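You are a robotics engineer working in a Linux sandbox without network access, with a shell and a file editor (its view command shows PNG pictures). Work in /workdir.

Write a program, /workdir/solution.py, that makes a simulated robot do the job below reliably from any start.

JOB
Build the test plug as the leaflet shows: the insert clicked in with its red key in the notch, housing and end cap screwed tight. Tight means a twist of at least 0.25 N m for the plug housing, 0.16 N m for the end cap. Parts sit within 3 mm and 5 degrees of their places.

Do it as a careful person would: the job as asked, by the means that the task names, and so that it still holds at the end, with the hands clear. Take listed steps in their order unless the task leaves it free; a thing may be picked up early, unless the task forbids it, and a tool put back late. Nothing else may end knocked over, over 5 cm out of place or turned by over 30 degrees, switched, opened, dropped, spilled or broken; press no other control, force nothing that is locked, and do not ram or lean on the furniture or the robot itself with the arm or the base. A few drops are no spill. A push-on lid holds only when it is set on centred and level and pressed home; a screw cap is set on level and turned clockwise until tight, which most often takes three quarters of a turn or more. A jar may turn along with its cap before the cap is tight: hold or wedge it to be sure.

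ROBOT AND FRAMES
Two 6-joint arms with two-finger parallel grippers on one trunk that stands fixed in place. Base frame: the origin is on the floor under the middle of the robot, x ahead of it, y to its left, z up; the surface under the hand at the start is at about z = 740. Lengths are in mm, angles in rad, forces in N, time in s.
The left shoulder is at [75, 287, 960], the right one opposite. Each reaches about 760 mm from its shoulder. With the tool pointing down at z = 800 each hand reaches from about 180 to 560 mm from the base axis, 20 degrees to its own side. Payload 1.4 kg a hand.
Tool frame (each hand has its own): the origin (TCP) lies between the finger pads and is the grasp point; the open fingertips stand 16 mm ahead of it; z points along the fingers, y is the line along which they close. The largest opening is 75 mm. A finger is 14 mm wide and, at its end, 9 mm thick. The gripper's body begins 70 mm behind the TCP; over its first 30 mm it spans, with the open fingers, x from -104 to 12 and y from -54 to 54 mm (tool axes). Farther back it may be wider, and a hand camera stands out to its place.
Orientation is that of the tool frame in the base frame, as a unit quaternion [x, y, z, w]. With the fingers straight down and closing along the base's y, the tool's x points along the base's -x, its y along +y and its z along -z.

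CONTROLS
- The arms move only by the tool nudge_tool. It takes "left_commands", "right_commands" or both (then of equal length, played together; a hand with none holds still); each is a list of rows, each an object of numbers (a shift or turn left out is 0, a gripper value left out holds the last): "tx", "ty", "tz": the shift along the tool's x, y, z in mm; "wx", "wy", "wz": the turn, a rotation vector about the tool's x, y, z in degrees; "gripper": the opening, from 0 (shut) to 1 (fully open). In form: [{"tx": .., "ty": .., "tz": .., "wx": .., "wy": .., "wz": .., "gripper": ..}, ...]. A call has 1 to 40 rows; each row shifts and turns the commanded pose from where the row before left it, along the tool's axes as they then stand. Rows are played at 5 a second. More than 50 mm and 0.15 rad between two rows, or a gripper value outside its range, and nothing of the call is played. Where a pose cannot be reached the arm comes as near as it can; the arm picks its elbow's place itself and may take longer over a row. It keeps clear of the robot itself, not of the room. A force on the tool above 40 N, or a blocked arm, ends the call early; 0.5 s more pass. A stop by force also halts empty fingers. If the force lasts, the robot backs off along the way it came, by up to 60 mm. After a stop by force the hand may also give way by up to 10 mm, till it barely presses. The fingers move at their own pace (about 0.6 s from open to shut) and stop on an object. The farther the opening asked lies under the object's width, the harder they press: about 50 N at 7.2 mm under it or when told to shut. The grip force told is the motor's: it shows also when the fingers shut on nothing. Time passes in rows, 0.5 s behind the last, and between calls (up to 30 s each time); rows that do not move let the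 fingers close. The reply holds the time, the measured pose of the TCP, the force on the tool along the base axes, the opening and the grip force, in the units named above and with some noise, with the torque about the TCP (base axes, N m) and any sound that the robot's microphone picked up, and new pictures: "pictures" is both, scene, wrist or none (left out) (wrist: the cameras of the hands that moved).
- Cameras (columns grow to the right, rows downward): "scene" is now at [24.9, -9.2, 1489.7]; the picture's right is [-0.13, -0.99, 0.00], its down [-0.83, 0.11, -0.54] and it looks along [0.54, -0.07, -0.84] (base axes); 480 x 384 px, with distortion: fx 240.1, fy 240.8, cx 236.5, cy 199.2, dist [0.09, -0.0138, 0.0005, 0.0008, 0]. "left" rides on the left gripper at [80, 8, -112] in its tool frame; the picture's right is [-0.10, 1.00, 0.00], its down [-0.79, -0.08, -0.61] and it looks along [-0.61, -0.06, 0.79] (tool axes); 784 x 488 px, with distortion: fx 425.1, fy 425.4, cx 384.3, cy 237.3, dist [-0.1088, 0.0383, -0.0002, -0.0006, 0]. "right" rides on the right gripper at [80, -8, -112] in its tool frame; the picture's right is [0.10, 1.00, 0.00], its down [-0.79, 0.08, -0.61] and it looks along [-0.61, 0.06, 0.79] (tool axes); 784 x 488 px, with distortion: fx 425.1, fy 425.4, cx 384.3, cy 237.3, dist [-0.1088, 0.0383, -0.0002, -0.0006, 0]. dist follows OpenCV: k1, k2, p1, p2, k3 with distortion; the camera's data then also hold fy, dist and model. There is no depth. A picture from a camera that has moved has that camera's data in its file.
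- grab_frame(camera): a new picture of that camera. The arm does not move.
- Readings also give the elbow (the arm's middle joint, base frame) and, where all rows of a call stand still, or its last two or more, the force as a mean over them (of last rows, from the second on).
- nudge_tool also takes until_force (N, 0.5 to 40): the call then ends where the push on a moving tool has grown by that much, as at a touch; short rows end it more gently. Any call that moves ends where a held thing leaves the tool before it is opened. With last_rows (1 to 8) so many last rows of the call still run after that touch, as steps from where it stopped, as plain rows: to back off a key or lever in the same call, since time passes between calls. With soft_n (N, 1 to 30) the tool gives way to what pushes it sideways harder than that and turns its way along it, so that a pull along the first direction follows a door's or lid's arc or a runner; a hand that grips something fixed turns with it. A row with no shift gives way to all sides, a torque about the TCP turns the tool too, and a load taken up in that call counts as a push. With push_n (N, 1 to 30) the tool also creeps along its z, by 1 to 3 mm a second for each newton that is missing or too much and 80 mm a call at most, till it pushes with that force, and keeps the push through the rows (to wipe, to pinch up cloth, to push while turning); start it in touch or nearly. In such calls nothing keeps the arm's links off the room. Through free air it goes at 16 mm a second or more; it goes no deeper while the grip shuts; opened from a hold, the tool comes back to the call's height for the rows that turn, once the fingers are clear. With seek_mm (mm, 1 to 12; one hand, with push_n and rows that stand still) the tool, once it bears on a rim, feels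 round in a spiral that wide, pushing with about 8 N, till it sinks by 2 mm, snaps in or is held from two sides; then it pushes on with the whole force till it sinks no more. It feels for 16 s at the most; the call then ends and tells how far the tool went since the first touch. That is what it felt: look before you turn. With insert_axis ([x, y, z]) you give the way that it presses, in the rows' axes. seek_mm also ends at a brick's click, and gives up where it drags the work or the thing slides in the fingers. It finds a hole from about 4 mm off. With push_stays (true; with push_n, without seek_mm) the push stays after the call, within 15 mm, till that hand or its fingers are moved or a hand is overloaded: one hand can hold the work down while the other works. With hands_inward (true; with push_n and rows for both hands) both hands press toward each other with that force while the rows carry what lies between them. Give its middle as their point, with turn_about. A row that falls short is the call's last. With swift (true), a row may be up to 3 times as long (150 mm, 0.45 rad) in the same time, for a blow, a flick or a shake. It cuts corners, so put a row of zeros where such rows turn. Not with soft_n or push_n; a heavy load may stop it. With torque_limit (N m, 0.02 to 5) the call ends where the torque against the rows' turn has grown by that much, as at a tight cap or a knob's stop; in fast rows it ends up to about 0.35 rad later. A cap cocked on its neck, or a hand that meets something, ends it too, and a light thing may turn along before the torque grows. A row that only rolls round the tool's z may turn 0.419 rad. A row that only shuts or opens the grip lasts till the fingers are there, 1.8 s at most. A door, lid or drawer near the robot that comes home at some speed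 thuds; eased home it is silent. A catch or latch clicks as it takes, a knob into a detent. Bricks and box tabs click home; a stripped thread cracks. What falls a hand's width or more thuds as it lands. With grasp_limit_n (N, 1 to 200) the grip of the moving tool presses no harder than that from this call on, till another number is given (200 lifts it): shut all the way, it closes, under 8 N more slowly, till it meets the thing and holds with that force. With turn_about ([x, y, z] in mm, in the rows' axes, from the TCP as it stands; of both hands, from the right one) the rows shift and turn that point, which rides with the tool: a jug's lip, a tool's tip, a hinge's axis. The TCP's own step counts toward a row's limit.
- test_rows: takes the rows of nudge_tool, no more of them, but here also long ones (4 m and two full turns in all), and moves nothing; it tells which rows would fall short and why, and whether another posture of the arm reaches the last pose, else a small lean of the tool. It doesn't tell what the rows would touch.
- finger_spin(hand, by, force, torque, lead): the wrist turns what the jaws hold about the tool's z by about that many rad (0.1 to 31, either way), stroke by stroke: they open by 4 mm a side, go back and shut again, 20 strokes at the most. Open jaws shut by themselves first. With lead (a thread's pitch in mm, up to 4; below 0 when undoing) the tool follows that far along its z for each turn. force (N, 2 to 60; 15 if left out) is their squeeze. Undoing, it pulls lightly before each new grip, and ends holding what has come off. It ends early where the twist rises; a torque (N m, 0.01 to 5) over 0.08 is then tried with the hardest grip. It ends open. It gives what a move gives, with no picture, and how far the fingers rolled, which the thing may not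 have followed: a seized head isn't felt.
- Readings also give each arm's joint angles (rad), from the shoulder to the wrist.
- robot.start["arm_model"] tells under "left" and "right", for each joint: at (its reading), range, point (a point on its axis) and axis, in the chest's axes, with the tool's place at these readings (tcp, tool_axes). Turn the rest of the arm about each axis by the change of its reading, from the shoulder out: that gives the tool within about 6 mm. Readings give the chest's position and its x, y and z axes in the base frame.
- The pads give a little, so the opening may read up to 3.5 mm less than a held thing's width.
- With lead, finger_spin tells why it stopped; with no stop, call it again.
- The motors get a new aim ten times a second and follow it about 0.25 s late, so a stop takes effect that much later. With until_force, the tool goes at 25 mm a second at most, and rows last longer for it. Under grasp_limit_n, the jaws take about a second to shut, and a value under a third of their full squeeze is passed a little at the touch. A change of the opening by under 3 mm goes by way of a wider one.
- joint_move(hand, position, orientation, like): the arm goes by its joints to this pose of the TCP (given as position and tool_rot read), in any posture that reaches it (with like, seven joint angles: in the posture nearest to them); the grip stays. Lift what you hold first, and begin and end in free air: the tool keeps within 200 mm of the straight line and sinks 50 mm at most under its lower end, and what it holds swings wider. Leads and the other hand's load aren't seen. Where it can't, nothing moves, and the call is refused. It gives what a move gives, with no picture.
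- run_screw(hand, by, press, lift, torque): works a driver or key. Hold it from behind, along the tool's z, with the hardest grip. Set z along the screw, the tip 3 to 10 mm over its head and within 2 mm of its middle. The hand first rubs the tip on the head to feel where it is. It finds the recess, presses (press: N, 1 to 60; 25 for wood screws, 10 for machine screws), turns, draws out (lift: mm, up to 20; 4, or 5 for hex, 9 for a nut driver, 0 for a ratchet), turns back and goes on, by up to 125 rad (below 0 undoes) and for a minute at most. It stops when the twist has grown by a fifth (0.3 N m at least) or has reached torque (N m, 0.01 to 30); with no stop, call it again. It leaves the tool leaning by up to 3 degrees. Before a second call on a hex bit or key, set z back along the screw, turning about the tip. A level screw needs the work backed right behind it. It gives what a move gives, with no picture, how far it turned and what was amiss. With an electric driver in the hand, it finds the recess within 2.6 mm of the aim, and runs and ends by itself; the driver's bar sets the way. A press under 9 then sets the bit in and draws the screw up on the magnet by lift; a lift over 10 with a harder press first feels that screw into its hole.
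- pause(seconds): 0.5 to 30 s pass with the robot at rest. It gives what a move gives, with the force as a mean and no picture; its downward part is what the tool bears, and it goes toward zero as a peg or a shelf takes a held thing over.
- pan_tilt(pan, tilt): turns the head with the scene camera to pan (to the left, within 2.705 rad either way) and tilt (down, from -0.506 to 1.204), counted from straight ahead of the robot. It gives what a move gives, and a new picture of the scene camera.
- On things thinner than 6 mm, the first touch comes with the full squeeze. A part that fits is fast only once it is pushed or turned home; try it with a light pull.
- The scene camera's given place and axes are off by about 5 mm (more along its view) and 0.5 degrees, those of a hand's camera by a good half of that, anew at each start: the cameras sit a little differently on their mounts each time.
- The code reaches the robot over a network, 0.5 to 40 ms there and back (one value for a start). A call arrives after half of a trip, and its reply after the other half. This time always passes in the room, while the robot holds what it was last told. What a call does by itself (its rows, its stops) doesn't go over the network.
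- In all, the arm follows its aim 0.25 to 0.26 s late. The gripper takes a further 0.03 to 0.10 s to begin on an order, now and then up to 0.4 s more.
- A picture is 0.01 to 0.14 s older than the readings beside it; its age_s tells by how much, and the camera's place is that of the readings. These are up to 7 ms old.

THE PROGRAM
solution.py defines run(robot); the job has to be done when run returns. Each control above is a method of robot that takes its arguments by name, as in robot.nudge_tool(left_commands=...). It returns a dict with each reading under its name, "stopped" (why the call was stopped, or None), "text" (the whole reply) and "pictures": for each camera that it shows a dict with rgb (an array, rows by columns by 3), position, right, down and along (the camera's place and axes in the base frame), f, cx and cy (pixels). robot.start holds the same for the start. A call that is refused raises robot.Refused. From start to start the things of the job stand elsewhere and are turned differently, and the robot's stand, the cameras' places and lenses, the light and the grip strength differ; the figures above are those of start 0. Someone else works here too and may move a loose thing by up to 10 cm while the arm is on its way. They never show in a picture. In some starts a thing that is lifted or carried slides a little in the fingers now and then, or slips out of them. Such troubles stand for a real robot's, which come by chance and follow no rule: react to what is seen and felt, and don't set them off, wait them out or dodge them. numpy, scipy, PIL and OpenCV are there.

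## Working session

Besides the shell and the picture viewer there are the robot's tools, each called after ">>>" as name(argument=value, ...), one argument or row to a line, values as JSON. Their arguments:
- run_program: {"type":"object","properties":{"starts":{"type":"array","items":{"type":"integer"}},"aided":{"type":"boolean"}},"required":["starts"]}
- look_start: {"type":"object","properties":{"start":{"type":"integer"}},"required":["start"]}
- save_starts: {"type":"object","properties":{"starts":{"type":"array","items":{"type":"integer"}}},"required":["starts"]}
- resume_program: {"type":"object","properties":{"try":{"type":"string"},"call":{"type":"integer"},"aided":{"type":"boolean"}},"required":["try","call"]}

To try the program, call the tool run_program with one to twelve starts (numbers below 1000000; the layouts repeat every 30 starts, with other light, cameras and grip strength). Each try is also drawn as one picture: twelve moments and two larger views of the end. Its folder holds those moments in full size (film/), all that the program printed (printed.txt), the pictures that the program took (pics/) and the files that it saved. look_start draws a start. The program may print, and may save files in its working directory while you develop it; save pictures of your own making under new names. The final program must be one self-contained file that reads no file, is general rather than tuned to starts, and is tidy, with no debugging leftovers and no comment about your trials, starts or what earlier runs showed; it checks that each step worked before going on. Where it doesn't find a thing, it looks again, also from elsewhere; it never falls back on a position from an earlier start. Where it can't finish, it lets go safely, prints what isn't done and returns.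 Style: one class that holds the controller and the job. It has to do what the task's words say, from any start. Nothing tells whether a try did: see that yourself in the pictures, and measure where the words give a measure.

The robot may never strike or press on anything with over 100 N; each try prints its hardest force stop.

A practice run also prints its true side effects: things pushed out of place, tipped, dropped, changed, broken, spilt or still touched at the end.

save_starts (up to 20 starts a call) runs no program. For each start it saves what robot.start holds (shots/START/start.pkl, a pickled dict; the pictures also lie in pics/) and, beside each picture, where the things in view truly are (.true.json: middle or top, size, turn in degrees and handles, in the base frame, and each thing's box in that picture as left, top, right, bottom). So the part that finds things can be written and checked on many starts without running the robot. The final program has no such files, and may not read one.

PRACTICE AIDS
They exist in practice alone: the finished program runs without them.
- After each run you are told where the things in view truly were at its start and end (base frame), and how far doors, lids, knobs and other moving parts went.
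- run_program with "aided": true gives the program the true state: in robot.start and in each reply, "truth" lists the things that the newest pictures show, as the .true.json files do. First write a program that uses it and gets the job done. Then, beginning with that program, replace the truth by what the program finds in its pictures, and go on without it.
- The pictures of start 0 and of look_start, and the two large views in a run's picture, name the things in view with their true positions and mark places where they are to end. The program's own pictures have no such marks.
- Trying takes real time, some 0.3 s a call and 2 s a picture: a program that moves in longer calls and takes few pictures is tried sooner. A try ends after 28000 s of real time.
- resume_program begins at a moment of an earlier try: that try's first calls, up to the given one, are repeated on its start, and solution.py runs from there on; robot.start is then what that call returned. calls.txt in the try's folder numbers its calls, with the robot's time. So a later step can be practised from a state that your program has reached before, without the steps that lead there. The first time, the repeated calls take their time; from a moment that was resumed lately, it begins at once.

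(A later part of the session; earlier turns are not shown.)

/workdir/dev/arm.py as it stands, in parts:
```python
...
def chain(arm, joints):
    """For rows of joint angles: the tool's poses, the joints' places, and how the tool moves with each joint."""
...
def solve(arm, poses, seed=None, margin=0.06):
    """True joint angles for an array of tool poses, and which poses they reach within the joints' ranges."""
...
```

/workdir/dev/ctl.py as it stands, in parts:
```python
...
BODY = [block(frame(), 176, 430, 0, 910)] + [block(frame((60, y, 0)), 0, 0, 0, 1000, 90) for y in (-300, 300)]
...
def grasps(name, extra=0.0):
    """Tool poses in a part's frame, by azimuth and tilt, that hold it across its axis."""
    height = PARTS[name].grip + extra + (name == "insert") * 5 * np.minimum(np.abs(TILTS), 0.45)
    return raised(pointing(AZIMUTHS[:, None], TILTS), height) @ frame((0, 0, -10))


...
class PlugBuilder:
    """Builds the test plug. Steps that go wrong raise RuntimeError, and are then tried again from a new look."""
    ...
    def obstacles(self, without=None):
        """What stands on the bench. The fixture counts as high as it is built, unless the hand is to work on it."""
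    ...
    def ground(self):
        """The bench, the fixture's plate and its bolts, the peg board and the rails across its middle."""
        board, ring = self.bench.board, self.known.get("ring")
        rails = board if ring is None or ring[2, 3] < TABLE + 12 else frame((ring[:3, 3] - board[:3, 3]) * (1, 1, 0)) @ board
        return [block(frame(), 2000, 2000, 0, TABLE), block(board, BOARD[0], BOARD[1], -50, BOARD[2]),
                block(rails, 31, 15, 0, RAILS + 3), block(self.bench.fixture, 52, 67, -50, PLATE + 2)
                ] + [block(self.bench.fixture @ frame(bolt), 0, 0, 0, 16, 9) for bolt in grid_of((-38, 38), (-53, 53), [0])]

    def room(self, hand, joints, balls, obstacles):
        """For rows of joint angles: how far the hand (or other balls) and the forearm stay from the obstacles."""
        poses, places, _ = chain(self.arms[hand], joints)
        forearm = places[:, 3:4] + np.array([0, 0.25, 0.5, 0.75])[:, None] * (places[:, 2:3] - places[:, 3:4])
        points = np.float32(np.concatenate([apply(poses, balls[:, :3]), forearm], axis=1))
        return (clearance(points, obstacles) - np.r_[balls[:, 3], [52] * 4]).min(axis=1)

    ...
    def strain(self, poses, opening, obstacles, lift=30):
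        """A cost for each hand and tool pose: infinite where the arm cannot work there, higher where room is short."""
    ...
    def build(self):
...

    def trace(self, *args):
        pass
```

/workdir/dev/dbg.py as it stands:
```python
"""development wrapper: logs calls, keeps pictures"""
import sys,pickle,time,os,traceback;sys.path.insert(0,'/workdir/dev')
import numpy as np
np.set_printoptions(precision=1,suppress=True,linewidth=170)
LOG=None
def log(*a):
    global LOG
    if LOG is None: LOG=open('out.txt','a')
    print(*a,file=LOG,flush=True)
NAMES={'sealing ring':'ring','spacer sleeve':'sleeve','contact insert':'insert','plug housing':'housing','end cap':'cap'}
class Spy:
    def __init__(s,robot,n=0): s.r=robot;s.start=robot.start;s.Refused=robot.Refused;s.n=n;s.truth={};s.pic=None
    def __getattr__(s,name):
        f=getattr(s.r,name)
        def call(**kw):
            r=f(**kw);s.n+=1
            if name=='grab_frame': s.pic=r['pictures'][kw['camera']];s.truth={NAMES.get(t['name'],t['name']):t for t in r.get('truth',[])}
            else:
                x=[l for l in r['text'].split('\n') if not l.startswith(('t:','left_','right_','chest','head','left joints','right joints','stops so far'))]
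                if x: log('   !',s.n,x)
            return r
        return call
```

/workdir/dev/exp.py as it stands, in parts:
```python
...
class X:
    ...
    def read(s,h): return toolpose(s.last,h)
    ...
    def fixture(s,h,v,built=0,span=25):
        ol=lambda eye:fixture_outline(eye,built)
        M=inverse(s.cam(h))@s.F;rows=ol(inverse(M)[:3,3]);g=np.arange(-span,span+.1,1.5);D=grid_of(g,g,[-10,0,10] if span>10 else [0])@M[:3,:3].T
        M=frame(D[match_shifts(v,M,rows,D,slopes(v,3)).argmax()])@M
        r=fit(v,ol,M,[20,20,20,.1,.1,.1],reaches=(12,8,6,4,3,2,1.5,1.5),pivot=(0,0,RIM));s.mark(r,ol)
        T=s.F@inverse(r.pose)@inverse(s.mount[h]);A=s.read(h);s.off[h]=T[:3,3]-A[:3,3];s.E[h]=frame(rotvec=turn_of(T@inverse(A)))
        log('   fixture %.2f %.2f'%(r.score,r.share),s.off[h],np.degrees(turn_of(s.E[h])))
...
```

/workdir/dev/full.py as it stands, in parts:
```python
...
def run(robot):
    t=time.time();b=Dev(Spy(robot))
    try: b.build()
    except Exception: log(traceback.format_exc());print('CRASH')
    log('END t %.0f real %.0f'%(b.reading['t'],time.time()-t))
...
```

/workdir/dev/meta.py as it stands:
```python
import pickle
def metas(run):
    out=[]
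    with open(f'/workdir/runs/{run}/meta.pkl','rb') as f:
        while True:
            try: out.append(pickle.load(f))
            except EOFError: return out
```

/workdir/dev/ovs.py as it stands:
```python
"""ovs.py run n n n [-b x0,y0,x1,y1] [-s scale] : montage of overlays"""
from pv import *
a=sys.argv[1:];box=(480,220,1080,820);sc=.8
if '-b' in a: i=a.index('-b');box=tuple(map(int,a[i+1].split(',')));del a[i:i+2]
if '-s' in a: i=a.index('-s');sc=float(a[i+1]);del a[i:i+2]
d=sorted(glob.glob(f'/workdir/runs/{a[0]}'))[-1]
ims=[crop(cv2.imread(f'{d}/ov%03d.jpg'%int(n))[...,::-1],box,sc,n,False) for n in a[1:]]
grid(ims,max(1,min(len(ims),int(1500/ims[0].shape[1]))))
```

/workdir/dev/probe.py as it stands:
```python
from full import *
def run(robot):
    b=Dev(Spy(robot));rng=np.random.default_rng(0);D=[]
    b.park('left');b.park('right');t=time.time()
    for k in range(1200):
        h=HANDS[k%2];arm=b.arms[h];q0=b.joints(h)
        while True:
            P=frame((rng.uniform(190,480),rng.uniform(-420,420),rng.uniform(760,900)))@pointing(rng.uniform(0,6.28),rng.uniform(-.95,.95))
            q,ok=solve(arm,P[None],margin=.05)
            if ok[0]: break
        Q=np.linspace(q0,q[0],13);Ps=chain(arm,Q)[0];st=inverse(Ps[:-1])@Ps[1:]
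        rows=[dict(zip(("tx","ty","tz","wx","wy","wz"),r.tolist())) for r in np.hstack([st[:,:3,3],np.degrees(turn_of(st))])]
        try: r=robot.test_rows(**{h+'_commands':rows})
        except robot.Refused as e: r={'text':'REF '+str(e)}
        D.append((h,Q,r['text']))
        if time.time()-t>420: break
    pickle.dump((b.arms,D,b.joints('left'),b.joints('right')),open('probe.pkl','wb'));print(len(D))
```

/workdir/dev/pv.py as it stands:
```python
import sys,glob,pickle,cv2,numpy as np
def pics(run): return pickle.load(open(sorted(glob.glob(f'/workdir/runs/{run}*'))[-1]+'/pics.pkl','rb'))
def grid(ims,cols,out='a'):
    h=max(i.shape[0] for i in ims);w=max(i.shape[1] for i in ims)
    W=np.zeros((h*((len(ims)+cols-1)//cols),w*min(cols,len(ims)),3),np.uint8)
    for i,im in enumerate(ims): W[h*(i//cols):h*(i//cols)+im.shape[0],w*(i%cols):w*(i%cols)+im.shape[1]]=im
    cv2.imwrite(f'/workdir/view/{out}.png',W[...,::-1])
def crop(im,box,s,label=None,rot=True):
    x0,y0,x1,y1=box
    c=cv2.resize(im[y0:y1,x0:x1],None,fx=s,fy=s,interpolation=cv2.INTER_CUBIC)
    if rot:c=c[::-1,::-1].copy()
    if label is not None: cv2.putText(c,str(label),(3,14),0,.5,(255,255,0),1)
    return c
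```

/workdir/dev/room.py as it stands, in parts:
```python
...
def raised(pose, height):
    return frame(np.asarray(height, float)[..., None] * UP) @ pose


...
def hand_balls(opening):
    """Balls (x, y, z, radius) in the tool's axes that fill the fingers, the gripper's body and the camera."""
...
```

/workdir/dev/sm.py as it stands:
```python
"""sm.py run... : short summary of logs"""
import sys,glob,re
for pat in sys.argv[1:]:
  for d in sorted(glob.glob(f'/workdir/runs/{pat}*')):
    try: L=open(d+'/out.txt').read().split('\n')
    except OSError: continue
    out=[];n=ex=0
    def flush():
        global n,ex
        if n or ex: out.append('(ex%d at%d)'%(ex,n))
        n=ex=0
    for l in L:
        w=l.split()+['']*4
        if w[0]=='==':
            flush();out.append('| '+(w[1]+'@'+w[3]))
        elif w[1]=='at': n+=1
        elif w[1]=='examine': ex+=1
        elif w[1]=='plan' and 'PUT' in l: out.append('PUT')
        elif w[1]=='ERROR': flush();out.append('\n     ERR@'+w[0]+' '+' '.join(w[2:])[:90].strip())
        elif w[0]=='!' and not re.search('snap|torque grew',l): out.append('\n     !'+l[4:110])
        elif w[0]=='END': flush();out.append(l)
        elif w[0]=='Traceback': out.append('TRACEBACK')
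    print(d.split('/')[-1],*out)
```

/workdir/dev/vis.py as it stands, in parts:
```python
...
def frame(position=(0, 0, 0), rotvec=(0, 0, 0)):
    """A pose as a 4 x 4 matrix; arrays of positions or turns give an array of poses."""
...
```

>>> run_program(
  starts=[90,98,91,93,94,96],
  aided=true,
)

```text
start 90: the program ran to its end; ended at 782 s after 283 calls; force stops 0; side effects: none; picture: runs/044_start90/film.png
truly, at the start (base frame, mm): sealing ring middle [604.0, -39.0, 757.0], turned -133.0 degrees; spacer sleeve middle [419.0, -38.0, 751.0], turned 118.0 degrees; contact insert middle [634.0, 113.0, 765.0], turned 165.0 degrees; plug housing middle [380.0, -144.0, 771.0], turned 150.0 degrees; end cap middle [421.0, -227.0, 750.0], turned 65.0 degrees; peg board middle [604.0, -39.0, 747.0], turned -133.0 degrees
truly, at the end (base frame, mm): sealing ring middle [495.0, 70.0, 804.0], turned -101.0 degrees; plug housing middle [495.0, 71.0, 837.0], turned 152.0 degrees; end cap middle [495.0, 71.0, 866.0], turned 78.0 degrees; terminal block middle [393.0, -614.0, 753.0], turned -140.0 degrees; bench bin middle [424.0, -650.0, 782.0], turned -135.0 degrees; terminal block middle [456.0, -687.0, 753.0], turned -130.0 degrees

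start 98: the program ran to its end; ended at 1106 s after 373 calls; force stops 0; side effects: none; picture: runs/044_start98/film.png
truly, at the start (base frame, mm): sealing ring middle [428.0, -91.0, 757.0], turned -140.0 degrees; spacer sleeve middle [385.0, -184.0, 755.0], turned 92.0 degrees; contact insert middle [292.0, -123.0, 753.0], turned 39.0 degrees; plug housing middle [432.0, -226.0, 771.0], turned 32.0 degrees; end cap middle [571.0, 160.0, 750.0], turned -166.0 degrees; peg board middle [428.0, -91.0, 747.0], turned -140.0 degrees; leaflet middle [645.0, -236.0, 873.0], turned -133.0 degrees
truly, at the end (base frame, mm): sealing ring middle [424.0, 71.0, 804.0], turned 100.0 degrees; plug housing middle [424.0, 71.0, 837.0], turned 60.0 degrees; end cap middle [424.0, 71.0, 866.0], turned 40.0 degrees; terminal block middle [322.0, -614.0, 753.0], turned -140.0 degrees; bench bin middle [354.0, -651.0, 782.0], turned -135.0 degrees; terminal block middle [385.0, -687.0, 753.0], turned -130.0 degrees

start 91: the program ran to its end; ended at 695 s after 234 calls; force stops 0; side effects: none; picture: runs/044_start91/film.png
truly, at the start (base frame, mm): sealing ring middle [422.0, -170.0, 757.0], turned -137.0 degrees; spacer sleeve middle [245.0, -207.0, 751.0], turned -64.0 degrees; contact insert middle [398.0, 104.0, 765.0], turned -14.0 degrees; plug housing middle [493.0, -42.0, 776.0], turned -113.0 degrees; end cap middle [337.0, -300.0, 755.0], turned -128.0 degrees; peg board middle [422.0, -170.0, 747.0], turned -137.0 degrees; leaflet middle [500.0, -370.0, 873.0], turned -138.0 degrees
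truly, at the end (base frame, mm): spacer sleeve middle [319.0, -36.0, 841.0], turned -140.0 degrees; plug housing middle [318.0, -35.0, 837.0], turned -93.0 degrees; end cap middle [318.0, -35.0, 866.0], turned 125.0 degrees; terminal block middle [216.0, -720.0, 753.0], turned -140.0 degrees; bench bin middle [248.0, -757.0, 782.0], turned -135.0 degrees; leaflet middle [500.0, -370.0, 873.0], turned -138.0 degrees; terminal block middle [279.0, -793.0, 753.0], turned -130.0 degrees

start 93: the program ran to its end; ended at 686 s after 231 calls; force stops 0; side effects: none; picture: runs/044_start93/film.png
truly, at the start (base frame, mm): sealing ring middle [466.0, -116.0, 757.0], turned -131.0 degrees; spacer sleeve middle [285.0, -68.0, 751.0], turned -63.0 degrees; contact insert middle [501.0, -46.0, 771.0], turned 85.0 degrees; plug housing middle [508.0, 21.0, 774.0], turned -126.0 degrees; end cap middle [375.0, -260.0, 754.0], turned 100.0 degrees; peg board middle [466.0, -116.0, 747.0], turned -131.0 degrees; leaflet middle [658.0, -241.0, 873.0], turned -132.0 degrees
truly, at the end (base frame, mm): sealing ring middle [354.0, 0.0, 804.0], turned 4.0 degrees; spacer sleeve middle [353.0, 0.0, 841.0], turned 74.0 degrees; contact insert middle [353.0, 1.0, 817.0], turned -134.0 degrees; plug housing middle [354.0, 0.0, 837.0], turned 45.0 degrees; end cap middle [354.0, 0.0, 866.0], turned 37.0 degrees; terminal block middle [251.0, -685.0, 753.0], turned -140.0 degrees; bench bin middle [283.0, -721.0, 782.0], turned -135.0 degrees; terminal block middle [315.0, -757.0, 753.0], turned -130.0 degrees

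start 94: the program ran to its end; ended at 724 s after 234 calls; force stops 0; side effects: none; picture: runs/044_start94/film.png
truly, at the start (base frame, mm): sealing ring middle [417.0, -134.0, 757.0], turned -135.0 degrees; spacer sleeve middle [230.0, -269.0, 751.0], turned 107.0 degrees; contact insert middle [508.0, -74.0, 771.0], turned -124.0 degrees; plug housing middle [514.0, 127.0, 771.0], turned -123.0 degrees; end cap middle [256.0, -138.0, 750.0], turned 90.0 degrees; peg board middle [417.0, -134.0, 747.0], turned -135.0 degrees; leaflet middle [640.0, -201.0, 873.0], turned -140.0 degrees
truly, at the end (base frame, mm): sealing ring middle [318.0, -36.0, 804.0], turned 0.0 degrees; spacer sleeve middle [318.0, -35.0, 841.0], turned 31.0 degrees; plug housing middle [318.0, -35.0, 837.0], turned 76.0 degrees; end cap middle [318.0, -35.0, 866.0], turned -137.0 degrees; terminal block middle [216.0, -720.0, 753.0], turned -140.0 degrees; bench bin middle [248.0, -757.0, 782.0], turned -135.0 degrees; terminal block middle [279.0, -793.0, 753.0], turned -130.0 degrees

start 96: the program ran to its end; ended at 943 s after 299 calls; force stops 0; side effects: none; picture: runs/044_start96/film.png
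truly, at the start (base frame, mm): sealing ring middle [523.0, -99.0, 757.0], turned -135.0 degrees; spacer sleeve middle [309.0, -125.0, 751.0], turned 2.0 degrees; contact insert middle [622.0, 151.0, 765.0], turned 102.0 degrees; plug housing middle [518.0, 97.0, 771.0], turned 45.0 degrees; end cap middle [273.0, -199.0, 750.0], turned -71.0 degrees; peg board middle [523.0, -99.0, 747.0], turned -135.0 degrees
truly, at the end (base frame, mm): plug housing middle [424.0, 0.0, 837.0], turned -8.0 degrees; end cap middle [424.0, 0.0, 866.0], turned 175.0 degrees; terminal block middle [322.0, -685.0, 753.0], turned -140.0 degrees; bench bin middle [354.0, -721.0, 782.0], turned -135.0 degrees; terminal block middle [386.0, -757.0, 753.0], turned -130.0 degrees
```

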